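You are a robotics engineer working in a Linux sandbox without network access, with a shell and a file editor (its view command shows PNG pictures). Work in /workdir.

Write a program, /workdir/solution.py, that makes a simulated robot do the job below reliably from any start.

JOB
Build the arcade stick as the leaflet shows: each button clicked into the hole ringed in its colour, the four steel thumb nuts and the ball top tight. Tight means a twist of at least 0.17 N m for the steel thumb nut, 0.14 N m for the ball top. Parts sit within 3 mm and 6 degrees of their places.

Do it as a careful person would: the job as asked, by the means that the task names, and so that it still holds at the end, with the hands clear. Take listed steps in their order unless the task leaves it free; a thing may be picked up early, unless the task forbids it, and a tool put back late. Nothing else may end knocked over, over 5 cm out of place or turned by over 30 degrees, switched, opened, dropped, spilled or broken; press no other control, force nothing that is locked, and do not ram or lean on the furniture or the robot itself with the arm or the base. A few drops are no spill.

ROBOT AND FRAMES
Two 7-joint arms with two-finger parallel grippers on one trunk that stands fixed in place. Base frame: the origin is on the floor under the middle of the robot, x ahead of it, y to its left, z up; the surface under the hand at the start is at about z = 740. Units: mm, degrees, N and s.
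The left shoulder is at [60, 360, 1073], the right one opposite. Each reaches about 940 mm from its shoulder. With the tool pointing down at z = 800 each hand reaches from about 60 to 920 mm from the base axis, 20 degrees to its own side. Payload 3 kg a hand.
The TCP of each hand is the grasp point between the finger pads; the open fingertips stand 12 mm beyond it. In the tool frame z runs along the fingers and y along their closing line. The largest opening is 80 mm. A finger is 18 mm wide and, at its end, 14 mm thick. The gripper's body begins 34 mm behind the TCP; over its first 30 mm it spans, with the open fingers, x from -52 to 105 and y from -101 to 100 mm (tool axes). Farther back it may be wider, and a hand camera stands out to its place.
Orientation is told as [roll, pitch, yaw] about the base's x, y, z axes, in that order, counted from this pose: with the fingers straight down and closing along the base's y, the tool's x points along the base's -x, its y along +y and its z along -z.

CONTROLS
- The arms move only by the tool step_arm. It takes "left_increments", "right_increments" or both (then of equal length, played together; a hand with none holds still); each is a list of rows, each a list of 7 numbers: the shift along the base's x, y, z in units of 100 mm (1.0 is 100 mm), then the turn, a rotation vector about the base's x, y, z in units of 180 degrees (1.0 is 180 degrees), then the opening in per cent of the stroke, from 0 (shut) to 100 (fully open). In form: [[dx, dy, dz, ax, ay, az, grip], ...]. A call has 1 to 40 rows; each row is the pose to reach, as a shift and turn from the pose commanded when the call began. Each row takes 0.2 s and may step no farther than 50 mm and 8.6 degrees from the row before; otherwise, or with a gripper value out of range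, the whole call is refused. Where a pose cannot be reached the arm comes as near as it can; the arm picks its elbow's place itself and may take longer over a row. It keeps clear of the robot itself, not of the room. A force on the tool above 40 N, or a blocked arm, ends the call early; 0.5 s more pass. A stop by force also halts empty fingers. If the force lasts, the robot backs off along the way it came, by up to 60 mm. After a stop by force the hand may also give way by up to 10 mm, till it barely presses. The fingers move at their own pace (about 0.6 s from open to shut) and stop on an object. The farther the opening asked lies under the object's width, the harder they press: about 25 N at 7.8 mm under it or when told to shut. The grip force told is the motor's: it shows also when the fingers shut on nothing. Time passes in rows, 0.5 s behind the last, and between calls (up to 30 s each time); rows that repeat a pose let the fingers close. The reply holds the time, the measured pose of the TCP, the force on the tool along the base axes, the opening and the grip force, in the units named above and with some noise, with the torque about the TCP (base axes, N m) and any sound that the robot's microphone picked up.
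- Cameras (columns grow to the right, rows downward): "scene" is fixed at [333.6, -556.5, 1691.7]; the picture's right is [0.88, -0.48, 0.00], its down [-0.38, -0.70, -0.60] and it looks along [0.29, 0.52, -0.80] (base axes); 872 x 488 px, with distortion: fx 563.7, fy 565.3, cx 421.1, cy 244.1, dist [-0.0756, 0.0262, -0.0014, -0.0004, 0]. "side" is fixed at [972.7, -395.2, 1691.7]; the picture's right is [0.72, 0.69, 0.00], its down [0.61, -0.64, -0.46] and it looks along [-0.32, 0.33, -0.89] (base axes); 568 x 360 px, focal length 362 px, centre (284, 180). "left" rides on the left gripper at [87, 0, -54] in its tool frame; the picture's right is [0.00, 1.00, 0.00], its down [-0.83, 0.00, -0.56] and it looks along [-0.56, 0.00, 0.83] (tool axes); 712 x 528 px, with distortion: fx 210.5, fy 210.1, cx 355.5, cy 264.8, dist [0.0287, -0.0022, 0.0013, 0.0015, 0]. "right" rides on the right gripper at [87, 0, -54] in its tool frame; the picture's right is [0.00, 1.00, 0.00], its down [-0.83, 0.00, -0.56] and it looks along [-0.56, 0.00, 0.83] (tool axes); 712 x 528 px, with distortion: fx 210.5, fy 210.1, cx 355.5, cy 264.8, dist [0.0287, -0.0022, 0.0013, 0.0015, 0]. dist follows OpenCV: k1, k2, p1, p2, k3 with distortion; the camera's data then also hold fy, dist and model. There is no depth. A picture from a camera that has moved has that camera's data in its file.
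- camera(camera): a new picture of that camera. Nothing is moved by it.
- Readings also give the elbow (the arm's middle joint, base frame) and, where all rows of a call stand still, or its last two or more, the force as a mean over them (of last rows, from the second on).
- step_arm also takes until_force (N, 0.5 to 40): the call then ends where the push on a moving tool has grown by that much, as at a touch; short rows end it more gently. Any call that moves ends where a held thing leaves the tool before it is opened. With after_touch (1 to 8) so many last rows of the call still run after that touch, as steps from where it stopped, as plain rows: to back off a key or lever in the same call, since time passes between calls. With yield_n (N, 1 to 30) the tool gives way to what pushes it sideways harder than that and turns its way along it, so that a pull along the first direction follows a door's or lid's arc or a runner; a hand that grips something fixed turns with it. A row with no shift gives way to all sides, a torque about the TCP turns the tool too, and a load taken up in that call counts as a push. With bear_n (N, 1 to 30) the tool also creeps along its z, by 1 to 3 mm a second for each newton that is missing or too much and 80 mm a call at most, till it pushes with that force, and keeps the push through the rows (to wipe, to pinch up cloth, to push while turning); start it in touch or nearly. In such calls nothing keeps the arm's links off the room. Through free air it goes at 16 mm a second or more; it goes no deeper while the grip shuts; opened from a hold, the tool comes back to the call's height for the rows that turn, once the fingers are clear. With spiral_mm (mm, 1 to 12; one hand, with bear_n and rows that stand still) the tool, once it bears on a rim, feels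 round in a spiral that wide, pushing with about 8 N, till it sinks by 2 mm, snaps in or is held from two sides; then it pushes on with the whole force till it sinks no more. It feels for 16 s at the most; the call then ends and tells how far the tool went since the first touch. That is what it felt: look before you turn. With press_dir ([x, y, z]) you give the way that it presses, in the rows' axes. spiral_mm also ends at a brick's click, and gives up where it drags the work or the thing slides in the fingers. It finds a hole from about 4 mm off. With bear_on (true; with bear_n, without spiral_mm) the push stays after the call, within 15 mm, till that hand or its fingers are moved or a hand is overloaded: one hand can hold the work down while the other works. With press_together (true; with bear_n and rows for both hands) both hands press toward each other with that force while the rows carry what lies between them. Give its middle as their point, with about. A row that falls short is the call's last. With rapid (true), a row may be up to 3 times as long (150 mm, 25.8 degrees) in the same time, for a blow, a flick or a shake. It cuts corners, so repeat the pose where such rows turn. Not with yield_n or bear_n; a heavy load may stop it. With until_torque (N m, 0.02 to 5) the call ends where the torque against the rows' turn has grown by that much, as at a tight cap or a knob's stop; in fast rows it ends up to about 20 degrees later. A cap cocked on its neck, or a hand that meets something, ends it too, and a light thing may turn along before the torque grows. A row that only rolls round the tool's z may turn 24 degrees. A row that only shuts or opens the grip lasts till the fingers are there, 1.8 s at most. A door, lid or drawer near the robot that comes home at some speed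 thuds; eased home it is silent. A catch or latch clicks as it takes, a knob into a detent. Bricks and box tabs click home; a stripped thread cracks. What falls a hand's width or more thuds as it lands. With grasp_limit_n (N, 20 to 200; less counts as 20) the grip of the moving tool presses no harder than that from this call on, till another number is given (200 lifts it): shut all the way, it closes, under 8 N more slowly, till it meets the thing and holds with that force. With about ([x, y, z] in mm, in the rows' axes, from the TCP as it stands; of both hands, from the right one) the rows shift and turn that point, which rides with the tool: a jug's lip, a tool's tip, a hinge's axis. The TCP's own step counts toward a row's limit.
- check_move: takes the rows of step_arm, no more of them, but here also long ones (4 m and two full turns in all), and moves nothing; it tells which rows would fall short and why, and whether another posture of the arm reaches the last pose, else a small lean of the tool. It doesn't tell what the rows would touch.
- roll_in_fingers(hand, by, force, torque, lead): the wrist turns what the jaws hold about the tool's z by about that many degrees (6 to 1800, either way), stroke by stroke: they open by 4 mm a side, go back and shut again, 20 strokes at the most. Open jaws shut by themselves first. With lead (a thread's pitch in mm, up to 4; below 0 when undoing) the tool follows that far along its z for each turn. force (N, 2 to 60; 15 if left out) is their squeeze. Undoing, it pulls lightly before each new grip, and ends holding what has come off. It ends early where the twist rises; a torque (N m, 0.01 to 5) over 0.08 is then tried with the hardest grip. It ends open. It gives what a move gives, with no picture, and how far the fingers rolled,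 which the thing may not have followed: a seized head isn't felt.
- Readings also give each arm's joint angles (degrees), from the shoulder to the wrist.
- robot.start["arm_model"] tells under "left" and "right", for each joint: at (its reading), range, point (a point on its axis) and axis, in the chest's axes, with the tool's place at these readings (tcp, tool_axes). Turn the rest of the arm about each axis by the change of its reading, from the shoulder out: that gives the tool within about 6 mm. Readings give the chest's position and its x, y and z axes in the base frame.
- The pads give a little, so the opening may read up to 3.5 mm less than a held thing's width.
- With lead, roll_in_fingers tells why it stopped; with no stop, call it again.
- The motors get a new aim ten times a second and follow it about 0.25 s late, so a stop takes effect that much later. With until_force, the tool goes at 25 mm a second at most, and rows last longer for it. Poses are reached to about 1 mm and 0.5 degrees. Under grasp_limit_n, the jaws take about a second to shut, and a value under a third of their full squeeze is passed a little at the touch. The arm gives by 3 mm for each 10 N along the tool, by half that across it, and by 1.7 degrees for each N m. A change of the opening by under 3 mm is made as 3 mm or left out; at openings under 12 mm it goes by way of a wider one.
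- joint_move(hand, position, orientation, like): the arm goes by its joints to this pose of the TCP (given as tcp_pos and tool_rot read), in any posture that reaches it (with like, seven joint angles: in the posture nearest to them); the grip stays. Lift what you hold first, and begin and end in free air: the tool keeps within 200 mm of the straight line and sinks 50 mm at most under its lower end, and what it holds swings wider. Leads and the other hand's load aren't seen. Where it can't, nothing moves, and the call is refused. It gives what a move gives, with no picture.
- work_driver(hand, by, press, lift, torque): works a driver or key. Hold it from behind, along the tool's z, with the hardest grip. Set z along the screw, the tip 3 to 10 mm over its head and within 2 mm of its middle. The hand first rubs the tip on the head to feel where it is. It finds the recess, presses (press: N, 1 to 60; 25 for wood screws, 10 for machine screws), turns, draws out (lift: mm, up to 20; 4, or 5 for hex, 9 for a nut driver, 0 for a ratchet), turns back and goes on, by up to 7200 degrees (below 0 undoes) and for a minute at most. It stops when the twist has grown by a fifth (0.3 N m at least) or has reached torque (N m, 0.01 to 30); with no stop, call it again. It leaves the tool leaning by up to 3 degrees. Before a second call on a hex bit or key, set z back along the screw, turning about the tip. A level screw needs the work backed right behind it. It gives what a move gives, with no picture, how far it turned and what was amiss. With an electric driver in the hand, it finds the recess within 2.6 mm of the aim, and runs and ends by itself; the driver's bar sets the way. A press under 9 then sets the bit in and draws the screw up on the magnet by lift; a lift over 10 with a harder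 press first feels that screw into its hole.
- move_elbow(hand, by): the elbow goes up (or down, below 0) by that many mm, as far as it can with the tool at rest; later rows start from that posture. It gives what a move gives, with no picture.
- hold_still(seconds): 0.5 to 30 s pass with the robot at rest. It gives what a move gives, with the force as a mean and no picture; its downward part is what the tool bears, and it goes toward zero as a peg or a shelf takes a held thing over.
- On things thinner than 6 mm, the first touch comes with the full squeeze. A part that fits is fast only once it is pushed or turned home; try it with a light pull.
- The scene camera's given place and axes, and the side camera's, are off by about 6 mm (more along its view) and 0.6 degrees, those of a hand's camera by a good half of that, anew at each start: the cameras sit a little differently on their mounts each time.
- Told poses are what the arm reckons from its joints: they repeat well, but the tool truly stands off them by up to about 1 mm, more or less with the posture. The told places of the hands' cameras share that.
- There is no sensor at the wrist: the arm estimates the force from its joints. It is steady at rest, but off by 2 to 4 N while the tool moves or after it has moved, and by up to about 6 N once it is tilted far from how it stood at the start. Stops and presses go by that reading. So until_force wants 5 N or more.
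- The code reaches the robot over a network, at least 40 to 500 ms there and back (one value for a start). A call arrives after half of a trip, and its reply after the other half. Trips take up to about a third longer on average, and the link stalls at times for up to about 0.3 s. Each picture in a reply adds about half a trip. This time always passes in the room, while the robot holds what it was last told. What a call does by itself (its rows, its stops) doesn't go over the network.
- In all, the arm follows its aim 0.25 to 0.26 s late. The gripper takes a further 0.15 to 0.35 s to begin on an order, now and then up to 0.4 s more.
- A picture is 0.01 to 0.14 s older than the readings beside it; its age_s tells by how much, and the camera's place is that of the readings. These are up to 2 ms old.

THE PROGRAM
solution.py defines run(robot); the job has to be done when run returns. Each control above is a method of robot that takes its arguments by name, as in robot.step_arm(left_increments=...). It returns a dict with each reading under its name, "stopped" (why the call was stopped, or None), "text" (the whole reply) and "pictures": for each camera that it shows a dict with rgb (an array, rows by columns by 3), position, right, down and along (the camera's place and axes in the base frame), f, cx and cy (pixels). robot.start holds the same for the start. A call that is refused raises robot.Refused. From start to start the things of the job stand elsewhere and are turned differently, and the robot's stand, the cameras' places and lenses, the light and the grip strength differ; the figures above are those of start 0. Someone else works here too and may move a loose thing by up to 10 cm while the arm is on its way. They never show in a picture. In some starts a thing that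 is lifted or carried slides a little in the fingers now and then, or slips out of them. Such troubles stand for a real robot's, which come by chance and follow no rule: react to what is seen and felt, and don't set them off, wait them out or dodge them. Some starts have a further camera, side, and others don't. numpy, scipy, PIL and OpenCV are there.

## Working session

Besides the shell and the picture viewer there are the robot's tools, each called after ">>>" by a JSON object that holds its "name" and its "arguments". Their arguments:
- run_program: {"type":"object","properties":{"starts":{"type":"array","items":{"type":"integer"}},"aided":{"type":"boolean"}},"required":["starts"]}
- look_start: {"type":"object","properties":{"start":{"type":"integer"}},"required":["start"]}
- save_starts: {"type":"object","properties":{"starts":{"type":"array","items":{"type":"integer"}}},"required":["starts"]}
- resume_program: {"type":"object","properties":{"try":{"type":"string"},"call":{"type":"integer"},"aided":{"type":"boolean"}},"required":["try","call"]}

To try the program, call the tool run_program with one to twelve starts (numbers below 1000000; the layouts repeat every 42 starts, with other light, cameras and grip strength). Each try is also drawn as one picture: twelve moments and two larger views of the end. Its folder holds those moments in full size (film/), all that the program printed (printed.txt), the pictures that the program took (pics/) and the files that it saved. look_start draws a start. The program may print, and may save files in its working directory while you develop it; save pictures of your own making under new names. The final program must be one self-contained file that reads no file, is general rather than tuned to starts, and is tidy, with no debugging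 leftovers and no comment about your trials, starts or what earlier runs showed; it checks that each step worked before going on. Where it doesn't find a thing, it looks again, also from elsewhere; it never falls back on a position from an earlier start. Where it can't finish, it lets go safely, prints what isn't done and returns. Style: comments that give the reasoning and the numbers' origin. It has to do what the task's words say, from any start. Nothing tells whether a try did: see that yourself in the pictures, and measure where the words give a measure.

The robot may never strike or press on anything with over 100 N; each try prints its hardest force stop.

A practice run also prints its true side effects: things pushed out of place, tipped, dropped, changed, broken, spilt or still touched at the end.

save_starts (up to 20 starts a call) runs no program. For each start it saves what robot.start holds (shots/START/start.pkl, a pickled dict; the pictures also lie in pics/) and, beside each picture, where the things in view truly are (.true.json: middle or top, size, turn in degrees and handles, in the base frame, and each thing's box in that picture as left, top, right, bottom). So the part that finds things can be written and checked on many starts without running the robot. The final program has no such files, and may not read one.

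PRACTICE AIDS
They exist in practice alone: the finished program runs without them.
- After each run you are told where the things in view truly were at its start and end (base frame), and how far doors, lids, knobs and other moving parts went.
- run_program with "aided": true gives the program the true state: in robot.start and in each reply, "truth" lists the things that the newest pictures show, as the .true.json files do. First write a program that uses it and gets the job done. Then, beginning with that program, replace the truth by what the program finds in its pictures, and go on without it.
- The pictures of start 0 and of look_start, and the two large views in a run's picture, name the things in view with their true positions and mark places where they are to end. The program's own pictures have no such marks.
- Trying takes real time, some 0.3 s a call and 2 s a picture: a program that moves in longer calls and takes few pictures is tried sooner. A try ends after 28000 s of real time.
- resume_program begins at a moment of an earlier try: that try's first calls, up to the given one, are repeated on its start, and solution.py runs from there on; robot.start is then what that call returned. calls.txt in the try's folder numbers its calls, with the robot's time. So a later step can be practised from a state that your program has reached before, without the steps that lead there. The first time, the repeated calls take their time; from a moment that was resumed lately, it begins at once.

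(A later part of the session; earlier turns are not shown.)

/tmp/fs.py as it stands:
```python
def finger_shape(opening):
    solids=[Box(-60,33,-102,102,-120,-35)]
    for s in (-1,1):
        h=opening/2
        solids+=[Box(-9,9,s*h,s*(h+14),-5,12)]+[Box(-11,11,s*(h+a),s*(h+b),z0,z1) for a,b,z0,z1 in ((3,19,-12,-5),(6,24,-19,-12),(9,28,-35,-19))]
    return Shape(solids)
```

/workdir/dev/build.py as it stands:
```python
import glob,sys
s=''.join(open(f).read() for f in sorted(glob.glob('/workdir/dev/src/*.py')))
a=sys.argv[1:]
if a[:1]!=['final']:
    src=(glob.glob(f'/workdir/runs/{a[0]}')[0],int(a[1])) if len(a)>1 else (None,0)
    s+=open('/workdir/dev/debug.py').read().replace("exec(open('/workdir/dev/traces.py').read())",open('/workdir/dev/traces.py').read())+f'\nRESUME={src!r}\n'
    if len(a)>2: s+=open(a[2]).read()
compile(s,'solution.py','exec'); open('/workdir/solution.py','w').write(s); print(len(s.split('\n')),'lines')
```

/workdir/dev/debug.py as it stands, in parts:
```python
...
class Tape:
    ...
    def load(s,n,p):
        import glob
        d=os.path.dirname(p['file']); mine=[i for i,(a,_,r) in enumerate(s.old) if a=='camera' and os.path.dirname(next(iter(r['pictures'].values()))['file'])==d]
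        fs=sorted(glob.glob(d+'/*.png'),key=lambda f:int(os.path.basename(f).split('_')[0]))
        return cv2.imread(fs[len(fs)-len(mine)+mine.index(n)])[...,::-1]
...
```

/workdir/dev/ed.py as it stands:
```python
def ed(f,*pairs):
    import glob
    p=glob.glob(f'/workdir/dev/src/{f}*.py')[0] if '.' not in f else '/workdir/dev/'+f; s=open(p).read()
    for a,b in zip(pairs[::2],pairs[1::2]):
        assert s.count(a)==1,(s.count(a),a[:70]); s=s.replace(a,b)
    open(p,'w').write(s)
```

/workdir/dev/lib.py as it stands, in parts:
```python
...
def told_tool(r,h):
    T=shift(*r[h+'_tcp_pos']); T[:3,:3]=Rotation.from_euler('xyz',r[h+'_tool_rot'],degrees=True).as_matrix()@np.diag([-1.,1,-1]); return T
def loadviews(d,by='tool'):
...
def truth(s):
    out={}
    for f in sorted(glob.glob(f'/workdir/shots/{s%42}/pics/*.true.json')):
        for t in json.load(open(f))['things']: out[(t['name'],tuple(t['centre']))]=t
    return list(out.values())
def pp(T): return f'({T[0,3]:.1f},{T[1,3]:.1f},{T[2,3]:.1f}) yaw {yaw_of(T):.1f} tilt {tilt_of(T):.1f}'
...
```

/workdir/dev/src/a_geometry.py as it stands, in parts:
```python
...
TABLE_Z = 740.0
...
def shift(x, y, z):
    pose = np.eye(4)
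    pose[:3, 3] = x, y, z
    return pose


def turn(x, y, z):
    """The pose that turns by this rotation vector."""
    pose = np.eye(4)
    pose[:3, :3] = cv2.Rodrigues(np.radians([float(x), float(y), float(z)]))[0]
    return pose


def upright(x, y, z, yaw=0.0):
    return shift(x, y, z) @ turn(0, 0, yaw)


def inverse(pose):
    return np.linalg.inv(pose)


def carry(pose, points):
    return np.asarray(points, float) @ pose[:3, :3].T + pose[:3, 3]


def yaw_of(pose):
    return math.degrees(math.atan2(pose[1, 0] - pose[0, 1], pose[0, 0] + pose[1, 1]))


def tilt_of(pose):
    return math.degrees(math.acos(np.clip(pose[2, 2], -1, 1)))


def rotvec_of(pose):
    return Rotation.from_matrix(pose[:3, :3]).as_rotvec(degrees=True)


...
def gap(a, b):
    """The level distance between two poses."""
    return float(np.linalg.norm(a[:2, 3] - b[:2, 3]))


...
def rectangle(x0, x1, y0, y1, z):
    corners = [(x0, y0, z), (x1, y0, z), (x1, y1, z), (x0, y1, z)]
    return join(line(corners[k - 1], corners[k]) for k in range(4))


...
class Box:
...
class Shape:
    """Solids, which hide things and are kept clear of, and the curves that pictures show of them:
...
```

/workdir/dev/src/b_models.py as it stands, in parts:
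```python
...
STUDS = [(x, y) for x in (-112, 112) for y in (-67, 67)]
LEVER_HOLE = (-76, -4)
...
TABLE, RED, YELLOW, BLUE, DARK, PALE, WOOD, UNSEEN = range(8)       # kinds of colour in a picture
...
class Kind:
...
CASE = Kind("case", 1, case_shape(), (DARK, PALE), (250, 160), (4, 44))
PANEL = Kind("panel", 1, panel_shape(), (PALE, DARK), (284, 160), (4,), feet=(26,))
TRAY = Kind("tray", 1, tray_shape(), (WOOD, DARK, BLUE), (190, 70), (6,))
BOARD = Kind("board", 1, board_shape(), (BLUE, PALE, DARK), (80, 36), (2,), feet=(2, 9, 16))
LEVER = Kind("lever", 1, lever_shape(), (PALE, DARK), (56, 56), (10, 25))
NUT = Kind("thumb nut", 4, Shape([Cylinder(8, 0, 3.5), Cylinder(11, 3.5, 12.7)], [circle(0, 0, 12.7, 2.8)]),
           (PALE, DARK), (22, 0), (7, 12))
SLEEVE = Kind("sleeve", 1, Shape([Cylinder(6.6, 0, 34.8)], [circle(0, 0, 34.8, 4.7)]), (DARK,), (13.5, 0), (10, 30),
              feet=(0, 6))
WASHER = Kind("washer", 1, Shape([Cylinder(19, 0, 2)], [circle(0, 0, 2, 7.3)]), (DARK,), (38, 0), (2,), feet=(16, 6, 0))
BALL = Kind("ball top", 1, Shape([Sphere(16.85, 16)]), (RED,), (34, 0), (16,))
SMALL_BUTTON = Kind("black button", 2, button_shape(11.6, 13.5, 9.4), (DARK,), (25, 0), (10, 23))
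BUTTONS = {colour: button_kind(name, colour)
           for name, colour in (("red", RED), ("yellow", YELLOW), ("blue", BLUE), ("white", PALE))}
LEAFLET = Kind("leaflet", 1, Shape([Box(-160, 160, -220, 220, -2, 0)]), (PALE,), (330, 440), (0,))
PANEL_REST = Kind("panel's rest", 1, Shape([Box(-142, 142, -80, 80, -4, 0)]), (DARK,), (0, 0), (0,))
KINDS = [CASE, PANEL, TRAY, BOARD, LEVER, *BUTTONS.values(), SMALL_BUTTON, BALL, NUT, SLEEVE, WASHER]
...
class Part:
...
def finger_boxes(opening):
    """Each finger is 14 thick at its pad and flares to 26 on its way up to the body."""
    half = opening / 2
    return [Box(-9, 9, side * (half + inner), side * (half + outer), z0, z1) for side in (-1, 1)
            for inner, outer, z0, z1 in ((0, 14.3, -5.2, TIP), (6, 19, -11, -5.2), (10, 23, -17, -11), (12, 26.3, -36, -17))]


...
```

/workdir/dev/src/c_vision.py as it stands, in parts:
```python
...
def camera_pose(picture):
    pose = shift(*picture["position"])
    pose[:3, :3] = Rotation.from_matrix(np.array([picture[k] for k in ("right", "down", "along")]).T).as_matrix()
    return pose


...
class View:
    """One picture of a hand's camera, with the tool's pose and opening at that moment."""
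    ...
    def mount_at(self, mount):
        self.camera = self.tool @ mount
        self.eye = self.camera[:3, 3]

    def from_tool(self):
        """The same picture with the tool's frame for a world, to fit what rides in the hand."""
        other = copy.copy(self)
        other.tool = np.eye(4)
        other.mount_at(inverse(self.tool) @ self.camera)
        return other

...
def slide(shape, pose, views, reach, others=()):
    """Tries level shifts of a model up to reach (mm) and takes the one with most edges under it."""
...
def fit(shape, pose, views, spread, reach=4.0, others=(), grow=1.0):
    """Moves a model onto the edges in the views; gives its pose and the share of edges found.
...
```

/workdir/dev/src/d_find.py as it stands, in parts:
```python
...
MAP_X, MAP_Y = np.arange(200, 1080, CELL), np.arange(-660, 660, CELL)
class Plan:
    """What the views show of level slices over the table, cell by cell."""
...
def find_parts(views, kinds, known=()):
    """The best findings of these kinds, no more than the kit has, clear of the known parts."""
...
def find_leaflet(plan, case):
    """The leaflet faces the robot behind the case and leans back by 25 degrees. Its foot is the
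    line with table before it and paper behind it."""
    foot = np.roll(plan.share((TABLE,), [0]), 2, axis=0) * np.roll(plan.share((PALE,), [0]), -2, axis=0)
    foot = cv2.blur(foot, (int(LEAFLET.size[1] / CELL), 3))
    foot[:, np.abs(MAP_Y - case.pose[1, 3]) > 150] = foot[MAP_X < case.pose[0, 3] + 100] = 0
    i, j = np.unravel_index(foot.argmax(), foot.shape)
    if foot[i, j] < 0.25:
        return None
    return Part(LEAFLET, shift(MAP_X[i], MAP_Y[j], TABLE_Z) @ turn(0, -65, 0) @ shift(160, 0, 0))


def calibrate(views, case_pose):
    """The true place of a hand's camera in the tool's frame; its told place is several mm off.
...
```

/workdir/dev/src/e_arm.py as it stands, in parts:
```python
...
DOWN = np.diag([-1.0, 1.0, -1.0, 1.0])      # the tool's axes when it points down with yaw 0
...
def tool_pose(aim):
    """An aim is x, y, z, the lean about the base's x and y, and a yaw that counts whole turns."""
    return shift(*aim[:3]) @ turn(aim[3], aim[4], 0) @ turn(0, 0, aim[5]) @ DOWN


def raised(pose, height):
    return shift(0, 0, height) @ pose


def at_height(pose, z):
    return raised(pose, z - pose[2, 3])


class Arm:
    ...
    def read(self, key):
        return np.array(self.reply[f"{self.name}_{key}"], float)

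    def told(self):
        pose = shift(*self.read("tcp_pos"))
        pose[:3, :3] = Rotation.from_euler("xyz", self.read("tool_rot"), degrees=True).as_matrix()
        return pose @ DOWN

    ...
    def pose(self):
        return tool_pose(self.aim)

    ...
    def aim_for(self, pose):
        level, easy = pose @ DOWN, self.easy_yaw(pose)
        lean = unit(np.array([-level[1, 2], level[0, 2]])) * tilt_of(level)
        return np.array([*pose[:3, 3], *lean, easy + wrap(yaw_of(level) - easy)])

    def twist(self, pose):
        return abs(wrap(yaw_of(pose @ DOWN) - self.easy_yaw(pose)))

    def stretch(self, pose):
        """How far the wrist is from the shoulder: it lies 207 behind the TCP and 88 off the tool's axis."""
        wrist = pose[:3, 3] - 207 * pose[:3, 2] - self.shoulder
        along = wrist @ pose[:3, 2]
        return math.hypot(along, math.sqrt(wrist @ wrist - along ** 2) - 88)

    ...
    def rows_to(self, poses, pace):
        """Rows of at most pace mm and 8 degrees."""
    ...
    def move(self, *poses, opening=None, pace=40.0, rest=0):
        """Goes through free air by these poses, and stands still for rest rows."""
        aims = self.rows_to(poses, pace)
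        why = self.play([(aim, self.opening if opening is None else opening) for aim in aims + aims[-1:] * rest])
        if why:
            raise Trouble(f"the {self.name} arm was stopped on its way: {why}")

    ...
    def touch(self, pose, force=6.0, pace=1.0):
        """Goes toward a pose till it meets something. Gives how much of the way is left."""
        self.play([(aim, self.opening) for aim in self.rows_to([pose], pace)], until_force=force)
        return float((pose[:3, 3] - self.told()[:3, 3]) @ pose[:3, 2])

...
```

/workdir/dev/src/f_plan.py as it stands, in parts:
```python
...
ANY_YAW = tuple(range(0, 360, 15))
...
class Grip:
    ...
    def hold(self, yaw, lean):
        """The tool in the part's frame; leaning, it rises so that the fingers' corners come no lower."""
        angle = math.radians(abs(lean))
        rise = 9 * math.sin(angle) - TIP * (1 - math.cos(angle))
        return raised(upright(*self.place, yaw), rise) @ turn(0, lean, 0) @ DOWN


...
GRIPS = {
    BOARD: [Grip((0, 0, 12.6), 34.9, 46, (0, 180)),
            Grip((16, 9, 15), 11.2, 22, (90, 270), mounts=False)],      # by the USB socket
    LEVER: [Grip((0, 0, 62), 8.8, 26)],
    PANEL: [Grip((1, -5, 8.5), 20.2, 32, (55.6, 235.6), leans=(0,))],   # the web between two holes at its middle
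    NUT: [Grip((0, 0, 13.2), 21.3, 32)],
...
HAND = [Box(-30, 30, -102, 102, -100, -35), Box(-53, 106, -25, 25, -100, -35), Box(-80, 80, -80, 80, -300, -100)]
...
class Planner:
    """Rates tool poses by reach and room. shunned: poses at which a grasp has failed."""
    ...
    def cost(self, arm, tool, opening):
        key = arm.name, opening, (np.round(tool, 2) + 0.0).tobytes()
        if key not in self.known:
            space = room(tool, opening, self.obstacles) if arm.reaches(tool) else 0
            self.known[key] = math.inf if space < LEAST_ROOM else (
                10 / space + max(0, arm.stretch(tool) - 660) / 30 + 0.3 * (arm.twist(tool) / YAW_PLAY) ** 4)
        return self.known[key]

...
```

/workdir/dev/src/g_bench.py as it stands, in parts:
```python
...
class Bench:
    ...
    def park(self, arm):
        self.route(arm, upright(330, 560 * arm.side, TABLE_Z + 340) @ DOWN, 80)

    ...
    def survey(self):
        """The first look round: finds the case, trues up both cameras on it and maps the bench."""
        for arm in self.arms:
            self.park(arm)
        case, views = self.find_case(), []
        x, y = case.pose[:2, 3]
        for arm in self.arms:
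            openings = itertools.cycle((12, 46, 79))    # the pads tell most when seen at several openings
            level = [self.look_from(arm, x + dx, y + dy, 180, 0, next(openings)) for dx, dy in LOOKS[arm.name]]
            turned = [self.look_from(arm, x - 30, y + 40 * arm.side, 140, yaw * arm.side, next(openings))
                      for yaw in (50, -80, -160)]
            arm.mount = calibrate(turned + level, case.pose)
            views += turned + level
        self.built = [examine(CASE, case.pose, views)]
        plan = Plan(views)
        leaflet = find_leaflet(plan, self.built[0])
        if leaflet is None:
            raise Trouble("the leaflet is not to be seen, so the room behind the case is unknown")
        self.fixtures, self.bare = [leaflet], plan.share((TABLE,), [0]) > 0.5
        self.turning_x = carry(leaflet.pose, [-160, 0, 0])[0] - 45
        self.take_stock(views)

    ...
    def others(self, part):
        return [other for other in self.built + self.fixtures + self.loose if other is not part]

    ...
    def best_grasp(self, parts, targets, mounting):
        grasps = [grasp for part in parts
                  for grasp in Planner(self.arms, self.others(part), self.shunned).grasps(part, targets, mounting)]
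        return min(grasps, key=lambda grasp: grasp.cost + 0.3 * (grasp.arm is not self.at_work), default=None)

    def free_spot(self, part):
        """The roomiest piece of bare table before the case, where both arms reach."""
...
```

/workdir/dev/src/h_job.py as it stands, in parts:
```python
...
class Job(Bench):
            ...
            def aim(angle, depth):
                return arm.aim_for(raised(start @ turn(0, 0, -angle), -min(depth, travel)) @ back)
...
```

View /workdir/pics/m.png

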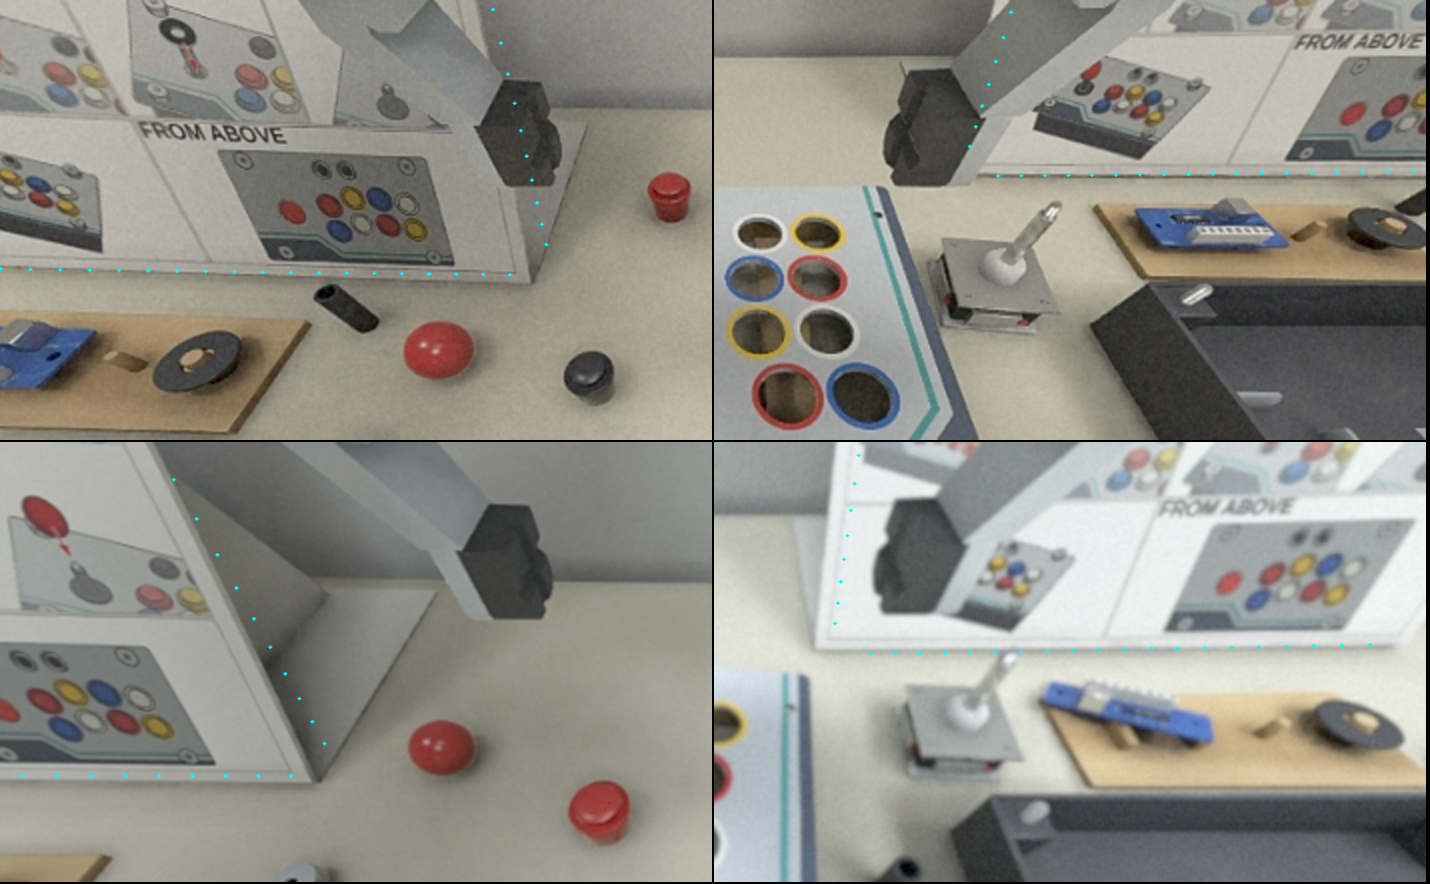

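```bash
cd /workdir/dev; python3 - <<'E'
from ed import ed
ed('b','''LEAFLET = Kind("leaflet", 1, Shape([Box(-160, 160, -220, 220, -2, 0)]), (PALE,), (330, 440), (0,))''',
'''LEAFLET = Kind("leaflet", 1, Shape([Box(-150, 150, -210, 210, -2, 0)], [rectangle(-150, 150, -210, 210, 0)], drawn=[]),
               (PALE,), (310, 420), (0,))''')
ed('d','''    return Part(LEAFLET, shift(MAP_X[i], MAP_Y[j], TABLE_Z) @ turn(0, -65, 0) @ shift(160, 0, 0))''',
'''    pose = shift(MAP_X[i], MAP_Y[j], TABLE_Z) @ turn(0, -65, 0) @ shift(150, 0, 0)
    views = [view for view in plan.views if view.eye[0] > MAP_X[i] - 350]
    return Part(LEAFLET, fit(LEAFLET.shape, slide(LEAFLET.shape, pose, views, 15), views, (3, 3, 0, 0, 1, 1))[0])''')
ed('g','[-160, 0, 0]','[-150, 0, 0]')
E
cat > t.py <<'E'
from lib import *
C=pickle.load(open('/tmp/case.pkl','rb')); ims=[]
for s in (4,5,7,9,10,12,13,41):
    V,M=loadviews(f'/workdir/runs/025_start{s}','cam')
    for h in ('right','left'): calibrate([v for v in V if v.hand==h],upright(*C[s][:2,3],740,yaw_of(C[s])))
    V=V[:6]+V[7:8]+V[10:14]
    l=find_leaflet(Plan(V),Part(CASE,C[s])); print(s,carry(l.pose,[[-150,-210,0],[-150,210,0]]).ravel(),pp(l.pose))
E
python3 t.py
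cat > t_layout.py <<'E'
from lib import *
out={}
for s in range(42):
    st=pickle.load(open(f'/workdir/shots/{s}/start.pkl','rb')); V=[]
    for h in ('left','right'):
        T=told_tool(st,h); M=inverse(T)@camera_pose(st['pictures'][h]); v=View(st['pictures'][h],T,M,80)
        for reach in (10,3):
            pads,_=fit(pad_shape,np.eye(4),[v.from_tool()],(6,6,6,0,0,0),reach,grow=-9); M=inverse(pads)@M; v.mount_at(M)
        V.append(v)
    P=Plan(V); c=find_parts(V,[CASE])
    if not c: print(s,'no case'); continue
    l=find_leaflet(P,c[0])
    sm=find_parts(V,[BALL,SMALL_BUTTON,BUTTONS[YELLOW],BUTTONS[RED],TRAY],[c[0]]+([l] if l else []))
    out[s]=dict(case=c[0].pose,leaf=l.pose if l else None,small=[(p.kind.name,p.pose) for p in sm])
    print(s,np.round(c[0].pose[:2,3]),None if l is None else np.round(carry(l.pose,[-150,0,0])[:2]),len(sm),end='; ')
pickle.dump(out,open('/tmp/layouts.pkl','wb'))
E
timeout 560 python3 t_layout.py
```

```text
4 [ 827.09 -134.61  740.99  826.5   285.39  740.99] (892.3,75.5,875.9) yaw 0.1 tilt 64.1
5 [ 864.92 -254.51  739.62  876.6   165.33  739.7 ] (933.4,-46.4,875.9) yaw -1.6 tilt 65.3
7 [ 818.29 -317.11  743.15  818.21  102.89  743.13] (888.0,-107.1,875.9) yaw 0.0 tilt 62.3
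9 [ 824.55 -139.79  738.95  830.46  280.16  739.05] (888.7,69.3,875.9) yaw -0.8 tilt 65.9
10 [ 820.46 -239.94  741.32  820.58  180.06  741.3 ] (886.6,-30.0,875.9) yaw -0.0 tilt 63.8
12 [ 820.54 -139.26  742.63  819.79  280.74  742.63] (888.9,70.9,875.9) yaw 0.1 tilt 62.7
13 [ 819.67 -188.54  742.75  820.79  231.46  742.72] (889.2,21.3,875.9) yaw -0.2 tilt 62.6
41 [ 823.61 -251.66  738.12  821.77  168.34  738.07] (881.8,-41.4,875.9) yaw 0.3 tilt 66.8
0 [644.  51.] [871.  23.] 8; 1 [594. 101.] [823.  77.] 7; 2 [596.  98.] [837.  69.] 8; 3 [597.  52.] [825.  44.] 8; 4 [596. 101.] [827.  75.] 8; 5 [643.   2.] [875. -43.] 7; 6 [590.  -3.] [830. -33.] 7; 7 [594. -99.] [ 823. -103.] 8; 8 [597.  -1.] [827. -27.] 7; 9 [595. 100.] [838.  72.] 6; 10 [597.   1.] [831. -29.] 7; 11 [597.   1.] [824. -36.] 8; 12 [595. 103.] [835.  71.] 8; 13 [595.  51.] [827.  27.] 4; 14 [597.  -1.] [831. -41.] 8; 15 [596.   2.] [822.  48.] 8; 16 [597. -49.] [837. -63.] 8; 17 [596. 100.] [825.  59.] 6; 18 [644. 100.] [887.  79.] 6; 19 [645.  52.] [877.  27.] 7; 20 [646. -99.] [ 888. -131.] 8; 21 [596.   2.] [826. -30.] 7; 22 [597.  -2.] [833. -31.] 6; 23 [586.  44.] [821.  49.] 3; 24 [593.  49.] [826. -14.] 8; 25 [595.   1.] [838. -27.] 8; 26 [596.  -1.] [825. -23.] 8; 27 [599.   3.] [819. -25.] 4; 28 [594.  97.] [826.  69.] 7; 29 [646.  49.] [875.  21.] 8; 30 [596.   0.] [824. -30.] 6; 31 [598.   1.] [836. -30.] 7; 32 [597.   2.] [835. -29.] 5; 33 [597.   7.] [827. -19.] 4; 34 [597. 104.] [826.  69.] 5; 35 [598.  99.] [827.  69.] 8; 36 [645.  -1.] [875. -29.] 8; 37 [596.  53.] [824.  22.] 8; 38 [595. 101.] [825.  71.] 6; 39 [695. -48.] [927. -79.] 6; 40 [594. -50.] None 8; 41 [594.  -2.] [823. -40.] 4; 
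```

```bash
cd /workdir/dev; python3 - <<'E'
from ed import ed
ed('d','(3, 3, 0, 0, 1, 1))[0])','(3, 3, 0, 0, 0, 0.1))[0])')
E
cat > t_feas.py <<'E'
from lib import *
LAY=pickle.load(open('/tmp/layouts.pkl','rb'))
class R: pass
NAMES={'lever unit':LEVER,'encoder board':BOARD,'shaft sleeve':SLEEVE,'dust washer':WASHER,'control panel':PANEL,'steel thumb nut':NUT,**{f'{n} arcade button':BUTTONS[c] for n,c in (('red',RED),('yellow',YELLOW),('blue',BLUE),('white',PALE))}}
def layout(s):
    r=R(); r.start=pickle.load(open(f'/workdir/shots/{s}/start.pkl','rb')); J=Job(r); L=LAY[s]
    cx,cy=L['case'][:2,3]; cx=595+50*round((cx-595)/50); cy=50*round(cy/50)
    ly=L['leaf'][1,3] if L['leaf'] is not None else cy-30
    if not -45<ly-cy<0: ly=cy-30
    J.built=[Part(CASE,upright(cx,cy,740,-90))]; J.fixtures=[Part(LEAFLET,shift(cx+226,ly,740)@turn(0,-65,0)@shift(150,0,0))]
    for t in truth(s):
        k=NAMES[t['name']]; p=Part(k,upright(*t['centre'][:2],t['foot_top_z'][0],t['yaw'] if k.size[1] else 0)); p.tilt=t['tilt']
        if k is BOARD: p.pose[2,3]=t['centre'][2]-6
        J.loose.append(p)
    for n,pose in L['small']:
        k=next(k for k in KINDS if k.name==n); p=Part(k,upright(*pose[:2,3],740,yaw_of(pose)))
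        if k is TRAY: J.fixtures.append(p)
        elif not any(gap(p.pose,q.pose)<15 for q in J.loose): J.loose.append(p)
    J.bare=np.ones((len(MAP_X),len(MAP_Y)),bool)
    return J
ORDER=[BOARD,LEVER,PANEL,NUT,*BUTTONS.values(),SMALL_BUTTON,SLEEVE,WASHER,BALL]
if __name__=='__main__':
  for s in map(int,sys.argv[1:]) if sys.argv[1:] else range(42):
    J=layout(s); out=[]; t0=time.time(); c=J.built[0].pose
    for k in ORDER:
        for p in sorted([p for p in J.loose if p.kind is k],key=lambda p:p.pose[0,3]):
            P=Planner(J.arms,J.others(p),[]); g=GRIPS[k][0]
            if min(P.cost(a,p.pose@g.hold(y,0),g.opening) for a in J.arms for y in g.yaws)==math.inf:
                g=J.best_grasp([p],[upright(*J.free_spot(p),740,y) for y in ANY_YAW],False)
                out.append(f'{k.name[:6]}({p.pose[0,3]:.0f},{p.pose[1,3]:.0f}) '+(f'{g.cost:.0f}/{tilt_of(g.hold@DOWN):.0f}' if g else 'NONE'))
            J.loose.remove(p)
            if k is LEVER: J.built.append(Part(LEVER,c@shift(*LEVER_HOLE,6)))
            if k is PANEL: J.built+=[Part(PANEL,c@shift(0,0,46))]+[Part(NUT,c@shift(*u,50)) for u in STUDS]; J.fixtures.append(Part(PANEL_REST,p.pose))
    print(s,c[:2,3],*out,f'{time.time()-t0:.0f}s',flush=True)
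E
timeout 570 python3 t_feas.py
```

```text
0 [645.  50.] board(819,66) 4/5 washer(798,-54) 4/10 3s
1 [595. 100.] board(741,94) NONE white (900,-200) NONE sleeve(661,-65) 2/10 5s
2 [595. 100.] 1s
3 [595.  50.] board(757,30) 4/0 thumb (859,-255) 4/10 sleeve(661,-117) 2/10 5s
4 [595. 100.] board(747,-74) 3/0 2s
5 [645.   0.] board(796,19) 4/15 thumb (632,-190) 3/10 red bu(936,-346) NONE sleeve(828,-156) 3/5 5s
6 [595.   0.] board(747,10) 2/0 thumb (775,-160) 6/25 3s
7 [ 595. -100.] board(744,-265) 1/5 thumb (551,-264) NONE thumb (878,-429) 4/15 4s
8 [595.   0.] thumb (580,-167) 6/15 2s
9 [595. 100.] board(755,96) 3/5 sleeve(641,268) 2/10 3s
10 [595.   0.] board(711,23) NONE thumb (659,-189) 6/15 black (866,-308) 4/20 4s
11 [595.   0.] board(745,0) 2/0 red bu(864,-309) 4/20 3s
12 [595. 100.] board(724,-104) 1/0 thumb (609,-61) 4/20 thumb (676,-90) 3/15 white (851,-285) 3/10 sleeve(897,-195) NONE 7s
13 [595.  50.] 1s
14 [595.   0.] yellow(895,-316) 10/30 washer(751,-106) 1/0 3s
15 [595.   0.] board(723,-12) 2/5 black (809,-247) 4/20 sleeve(697,-89) 3/10 4s
16 [595. -50.] board(745,-32) 3/10 thumb (907,-353) NONE ball t(672,-234) 2/10 3s
17 [595. 100.] thumb (674,-55) NONE 2s
18 [645. 100.] board(801,-44) NONE thumb (700,-82) 3/15 red bu(822,-148) 2/10 white (884,-205) 4/20 sleeve(707,269) 2/10 washer(811,-1) 5/20 7s
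19 [645.  50.] board(689,-194) 1/0 thumb (882,-380) 4/15 thumb (922,-239) NONE sleeve(696,-109) 2/10 washer(795,-61) 3/10 6s
20 [ 645. -100.] board(786,-244) 3/15 lever(811,28) 3/10 red bu(903,-473) 5/25 ball t(580,-263) 4/25 5s
21 [595.   0.] board(762,36) 3/0 thumb (480,98) 5/30 washer(752,-75) 2/0 ball t(860,-351) 3/15 7s
22 [595.   0.] board(750,-37) 2/0 thumb (881,-343) 6/20 washer(755,-148) 1/0 5s
23 [595.  50.] thumb (641,-137) 3/10 3s
24 [595.  50.] board(733,61) NONE 2s
25 [595.   0.] white (910,-321) NONE 2s
26 [595.   0.] board(753,-11) 2/0 thumb (604,-167) NONE thumb (862,-294) 5/15 washer(761,-122) 2/0 6s
27 [595.   0.] board(757,-194) 2/5 thumb (883,-325) 6/20 2s
28 [595. 100.] board(742,134) NONE thumb (610,-89) 3/15 thumb (656,-73) 4/15 thumb (877,-240) 6/20 sleeve(882,-191) 7/30 7s
29 [645.  50.] board(796,-115) 3/5 thumb (691,-120) NONE washer(800,-66) 4/5 ball t(939,-289) NONE 5s
30 [595.   0.] board(762,-25) 3/0 1s
31 [595.   0.] board(752,-59) 2/5 thumb (869,-347) 4/10 black (813,-286) 2/10 4s
32 [595.   0.] board(742,34) NONE thumb (668,-189) 4/10 white (864,-334) 3/15 3s
33 [595.   0.] board(776,-177) 3/15 thumb (688,-188) 3/15 3s
34 [595. 100.] board(727,6) NONE thumb (527,-65) NONE thumb (603,-77) 3/15 5s
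35 [595. 100.] board(762,59) 2/0 thumb (483,-66) 3/15 yellow(845,-207) 3/10 washer(764,-52) 2/0 7s
36 [645.   0.] board(797,6) 4/10 thumb (583,-170) 8/20 thumb (720,-175) 6/20 sleeve(867,-386) 3/10 5s
37 [595.  50.] thumb (872,-320) 4/10 2s
38 [595. 100.] board(747,119) 1/0 thumb (769,-80) 4/5 thumb (881,-275) 4/15 4s
39 [695. -50.] board(850,-30) NONE lever(840,78) 4/15 thumb (710,-215) 5/15 washer(845,-161) 4/10 4s
40 [595. -50.] board(745,-78) NONE 1s
41 [595.   0.] board(720,-136) NONE 1s/workdir/dev/src/g_bench.py:144: RuntimeWarning: overflow encountered in multiply
  margin = cv2.distanceTransform(self.bare.astype(np.uint8), cv2.DIST_L2, 3) * CELL
```

```bash
cd /workdir/dev; cat > x1.py <<'E'
def _run(robot):
    J=Job(robot); R,L=J.arms; J.park(R); J.at_work=L
    for yaw,pitch,roll in ((0,0,0),(0,-25,0),(0,-35,0),(0,-50,0),(90,55,0),(90,68,0),(90,0,30),(90,0,-30),(90,0,45),(60,-25,25),(60,30,30),(30,-30,10)):
        T=upright(430,150,740,yaw)@turn(0,pitch,0)@turn(roll,0,0)@DOWN
        low=[740-min(carry(T,b.corners)[:,2].min() for b in bs) for bs in (finger_boxes(0),HAND[:1],HAND[1:2],HAND[2:])]
        try:
            L.move(at_height(L.pose,880),at_height(T,880),raised(T,max(low)+8),opening=0,rest=2)
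            L.touch(raised(T,max(low)-45),force=7,pace=1.5)
            print(yaw,pitch,roll,'model',np.array(low),'felt',round(L.told()[2,3]-740,1),L.read('moment'),'j7',L.read('joint angles')[5:],round(L.twist(T)))
        except Trouble as e: print(yaw,pitch,roll,e)
    L.move(at_height(L.pose,900))
    print({k:[j['range'] for j in v['joints']] if 'joints' in v else v.keys() for k,v in robot.start['arm_model'].items() if k=='left'})
E
python3 - <<'E'
import pickle
m=pickle.load(open('/workdir/shots/0/start.pkl','rb'))['arm_model']; print(str(m['right'])[:1300])
E
python3 - <<'E'
from ed import ed
ed('build.py',"if len(a)>1 else (None,0)","if len(a)>1 and a[0]!='-' else (None,0)")
E
python3 build.py - 0 x1.py
```

```text
{'at': [9.49, -17.1, 7.92, 142.48, 2.87, 54.52, 15.36], 'range': [[-164.0, 164.0], [-99.0, 99.0], [-164.0, 164.0], [6.0, 174.0], [-164.0, 164.0], [-33.0, 179.0], [-209.0, 119.0]], 'point': [[60.0, -360.0, 0.0], [60.0, -360.0, 0.0], [-31.7, -375.3, 302.0], [43.5, -351.2, 326.1], [389.9, -251.5, 170.2], [389.9, -251.5, 170.2], [474.7, -228.1, 63.1]], 'axis': [[0.0, 0.0, 1.0], [-0.1649, 0.9863, 0.0], [-0.29, -0.0485, 0.9558], [-0.2932, 0.9552, -0.0405], [0.7849, 0.2163, -0.5807], [-0.2655, 0.9641, 0.0003], [-0.0004, 0.0002, -1.0]], 'slides': [False, False, False, False, False, False, False], 'tcp': [474.7, -228.1, -36.9], 'tool_axes': [[-1.0, -0.0007, 0.0004], [-0.0007, 1.0, 0.0002], [-0.0004, 0.0002, -1.0]]}
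1470 lines
```

>>> {"name": "run_program", "arguments": {"starts": [0]}}

```text
start 0: the program ran to its end; ended at 33 s after 11 calls; force stops 0; side effects: none; picture: runs/029_start0/film.png
truly, at the start (base frame, mm): lever unit middle [780.0, 168.0, 780.0], turned -93.0 degrees; encoder board middle [819.0, 66.0, 759.0], turned 74.0 degrees; shaft sleeve middle [745.0, -236.0, 757.0], turned 2.0 degrees; dust washer middle [798.0, -54.0, 757.0], turned -91.0 degrees; control panel middle [640.0, 321.0, 768.0], turned -5.0 degrees; steel thumb nut middle [597.0, -183.0, 746.0], turned 176.0 degrees; steel thumb nut middle [502.0, -60.0, 746.0], turned 147.0 degrees; steel thumb nut middle [431.0, -184.0, 746.0], turned 165.0 degrees; steel thumb nut middle [450.0, -83.0, 746.0], turned -133.0 degrees; red arcade button middle [701.0, -300.0, 755.0], turned 42.0 degrees; yellow arcade button middle [667.0, -227.0, 755.0], turned -96.0 degrees; blue arcade button middle [831.0, -246.0, 755.0], turned 111.0 degrees; white arcade button middle [825.0, -371.0, 755.0], turned 86.0 degrees; blue arcade button middle [521.0, -289.0, 755.0], turned 172.0 degrees; white arcade button middle [731.0, -187.0, 755.0], turned 168.0 degrees; red arcade button middle [657.0, -134.0, 755.0], turned -95.0 degrees
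truly, at the end (base frame, mm): lever unit middle [780.0, 168.0, 780.0], turned -93.0 degrees; encoder board middle [819.0, 66.0, 759.0], turned 74.0 degrees; shaft sleeve middle [745.0, -236.0, 757.0], turned 2.0 degrees; dust washer middle [798.0, -54.0, 757.0], turned -91.0 degrees; control panel middle [640.0, 321.0, 768.0], turned -5.0 degrees; steel thumb nut middle [597.0, -183.0, 746.0], turned 176.0 degrees; steel thumb nut middle [502.0, -60.0, 746.0], turned 147.0 degrees; steel thumb nut middle [431.0, -184.0, 746.0], turned 165.0 degrees; steel thumb nut middle [450.0, -83.0, 746.0], turned -133.0 degrees; red arcade button middle [701.0, -300.0, 755.0], turned 42.0 degrees; yellow arcade button middle [667.0, -227.0, 755.0], turned -96.0 degrees; blue arcade button middle [831.0, -246.0, 755.0], turned 111.0 degrees; white arcade button middle [825.0, -371.0, 755.0], turned 86.0 degrees; blue arcade button middle [521.0, -289.0, 755.0], turned 172.0 degrees; white arcade button middle [731.0, -187.0, 755.0], turned 168.0 degrees; red arcade button middle [657.0, -134.0, 755.0], turned -95.0 degrees
0 0 0 model [  12.  -35.  -35. -100.] felt 12.3 [ 0.06  0.08 -0.21] j7 [ 8.3 37.8] 75
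0 -25 0 model [ 14.68 -19.04  13.08 -56.82] felt 15.1 [ 0.08  0.07 -0.19] j7 [ 53.5 113.6] 75
0 -35 0 model [ 14.99 -11.46  32.13 -36.03] felt 15.5 [ 0.16 -0.31 -0.07] j7 [ 72.2 112. ] 75
0 -50 0 model [14.61  0.48 58.7  -3.  ] felt 40.6 [ 0.22 -0.3   0.05] j7 [ 82.5 118.4] 75
           ~~~~~~~~~~~~^^
Refused: row 4 steps farther than a row can; nothing moved

calls 11 real 9 cpu 0
```

```bash
cd /workdir/dev; python3 - <<'E'
from ed import ed
ed('e','''count = math.ceil(max(np.linalg.norm(way[:3]) / pace, np.linalg.norm(way[3:]) / 8))''','''count = math.ceil(max(np.linalg.norm(way[:3]) / pace, (np.linalg.norm(way[3:5]) + abs(way[5])) / 8.4))''','pace mm and 8 degrees','pace mm and 8.4 degrees')
E
cat > x1.py <<'E'
def _run(robot):
    J=Job(robot); R,L=J.arms; J.park(R); J.at_work=L
    def chk(arm,poses):
        aims=arm.rows_to(poses,150)[::3]+[arm.aim_for(poses[-1])]; back=inverse(arm.pose)
        r=robot.check_move(**{arm.name+'_increments':[[*map(float,(a[:3]-arm.aim[:3])/100),*map(float,rotvec_of(tool_pose(a)@back)/180),50] for a in aims]})
        print('check',round(arm.stretch(poses[-1])),round(arm.twist(poses[-1])),len(aims),[k for k in r if k not in('text','pictures','stopped')][:5],r['text'][:230])
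    for x,y,yaw,p in ((936,-346,195,40),(945,-346,180,47),(960,-346,180,47),(900,-200,225,30),(900,-200,240,35),(900,-200,60,-35)):
        T=upright(x,y,768,yaw)@turn(0,p,0)@DOWN; chk(R,[at_height(shift(-150,0,0)@T,880),T])
    for yaw,pitch,roll in ((-30,-65,0),(-30,55,0),(60,0,30),(60,0,-30),(60,0,45),(0,-35,25),(0,40,25),(60,0,20)):
        T=upright(470,200,740,yaw)@turn(0,pitch,0)@turn(roll,0,0)@DOWN
        if pitch<-60: T=upright(520,200,740,-30)@turn(0,-60,0)@DOWN
        low=[740-min(carry(T,b.corners)[:,2].min() for b in bs) for bs in (finger_boxes(0),HAND[:1],HAND[1:2],HAND[2:])]
        if pitch>50: T=upright(480,200,740,-200)@turn(0,55,0)@DOWN
        try:
            L.move(at_height(L.pose,900),at_height(T,900),raised(T,max(low)+8),opening=0,rest=2)
            L.touch(raised(T,max(low)-45),force=7,pace=1.5)
            print(yaw,pitch,roll,'model',np.array(low),'felt',round(L.told()[2,3]-740,1),L.read('moment'),'j7',L.read('joint angles')[4:],round(L.twist(T)))
        except Trouble as e: print(yaw,pitch,roll,e)
    L.move(at_height(L.pose,900))
E
python3 build.py - 0 x1.py; python3 - <<'E'
import sys; sys.path.insert(0,'/workdir/dev')
from t_feas import *
J=layout(2); print([(p.kind.name[:5],round(p.pose[0,3]),round(p.pose[1,3])) for p in J.loose if p.pose[1,3]>0])
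J=layout(0); print([(p.kind.name[:5],round(p.pose[0,3]),round(p.pose[1,3])) for p in J.loose if p.pose[1,3]>-100])
E
```

```text
1477 lines
[('lever', 764, 248), ('board', 737, 100), ('panel', 610, 404), ('blue ', 390, 133), ('white', 473, 10), ('yello', 383, 34)]
[('lever', 780, 168), ('board', 819, 66), ('washe', 798, -54), ('panel', 640, 321), ('thumb', 502, -60), ('thumb', 450, -83)]
```

```bash
cd /workdir; ls; ls dev dev/src; wc -l dev/src/*; ls runs | tail -10
```

```text
dev
pics
runs
shots
solution.py
start0
tl.py
dev:
__pycache__
base0.py
base1.py
build.py
debug.py
e1.py
ed.py
fix0L.npy
fix0R.npy
grip.txt
hdr.py
lib.py
m1.py
m2.py
m3.py
m4.py
m5.py
m6.py
replay.py
src
t.py
t_feas.py
t_find.py
t_layout.py
t_leaf.py
t_plan.py
traces.py
view.py
vis0.py
x1.py

dev/src:
a_geometry.py
b_models.py
c_vision.py
d_find.py
e_arm.py
f_plan.py
g_bench.py
h_job.py
  215 dev/src/a_geometry.py
  131 dev/src/b_models.py
  181 dev/src/c_vision.py
  210 dev/src/d_find.py
  132 dev/src/e_arm.py
  109 dev/src/f_plan.py
  210 dev/src/g_bench.py
  188 dev/src/h_job.py
 1376 total
025_start13
025_start4
025_start41
025_start5
025_start7
025_start9
027_start0
028_start0
028_start5
029_start0
```

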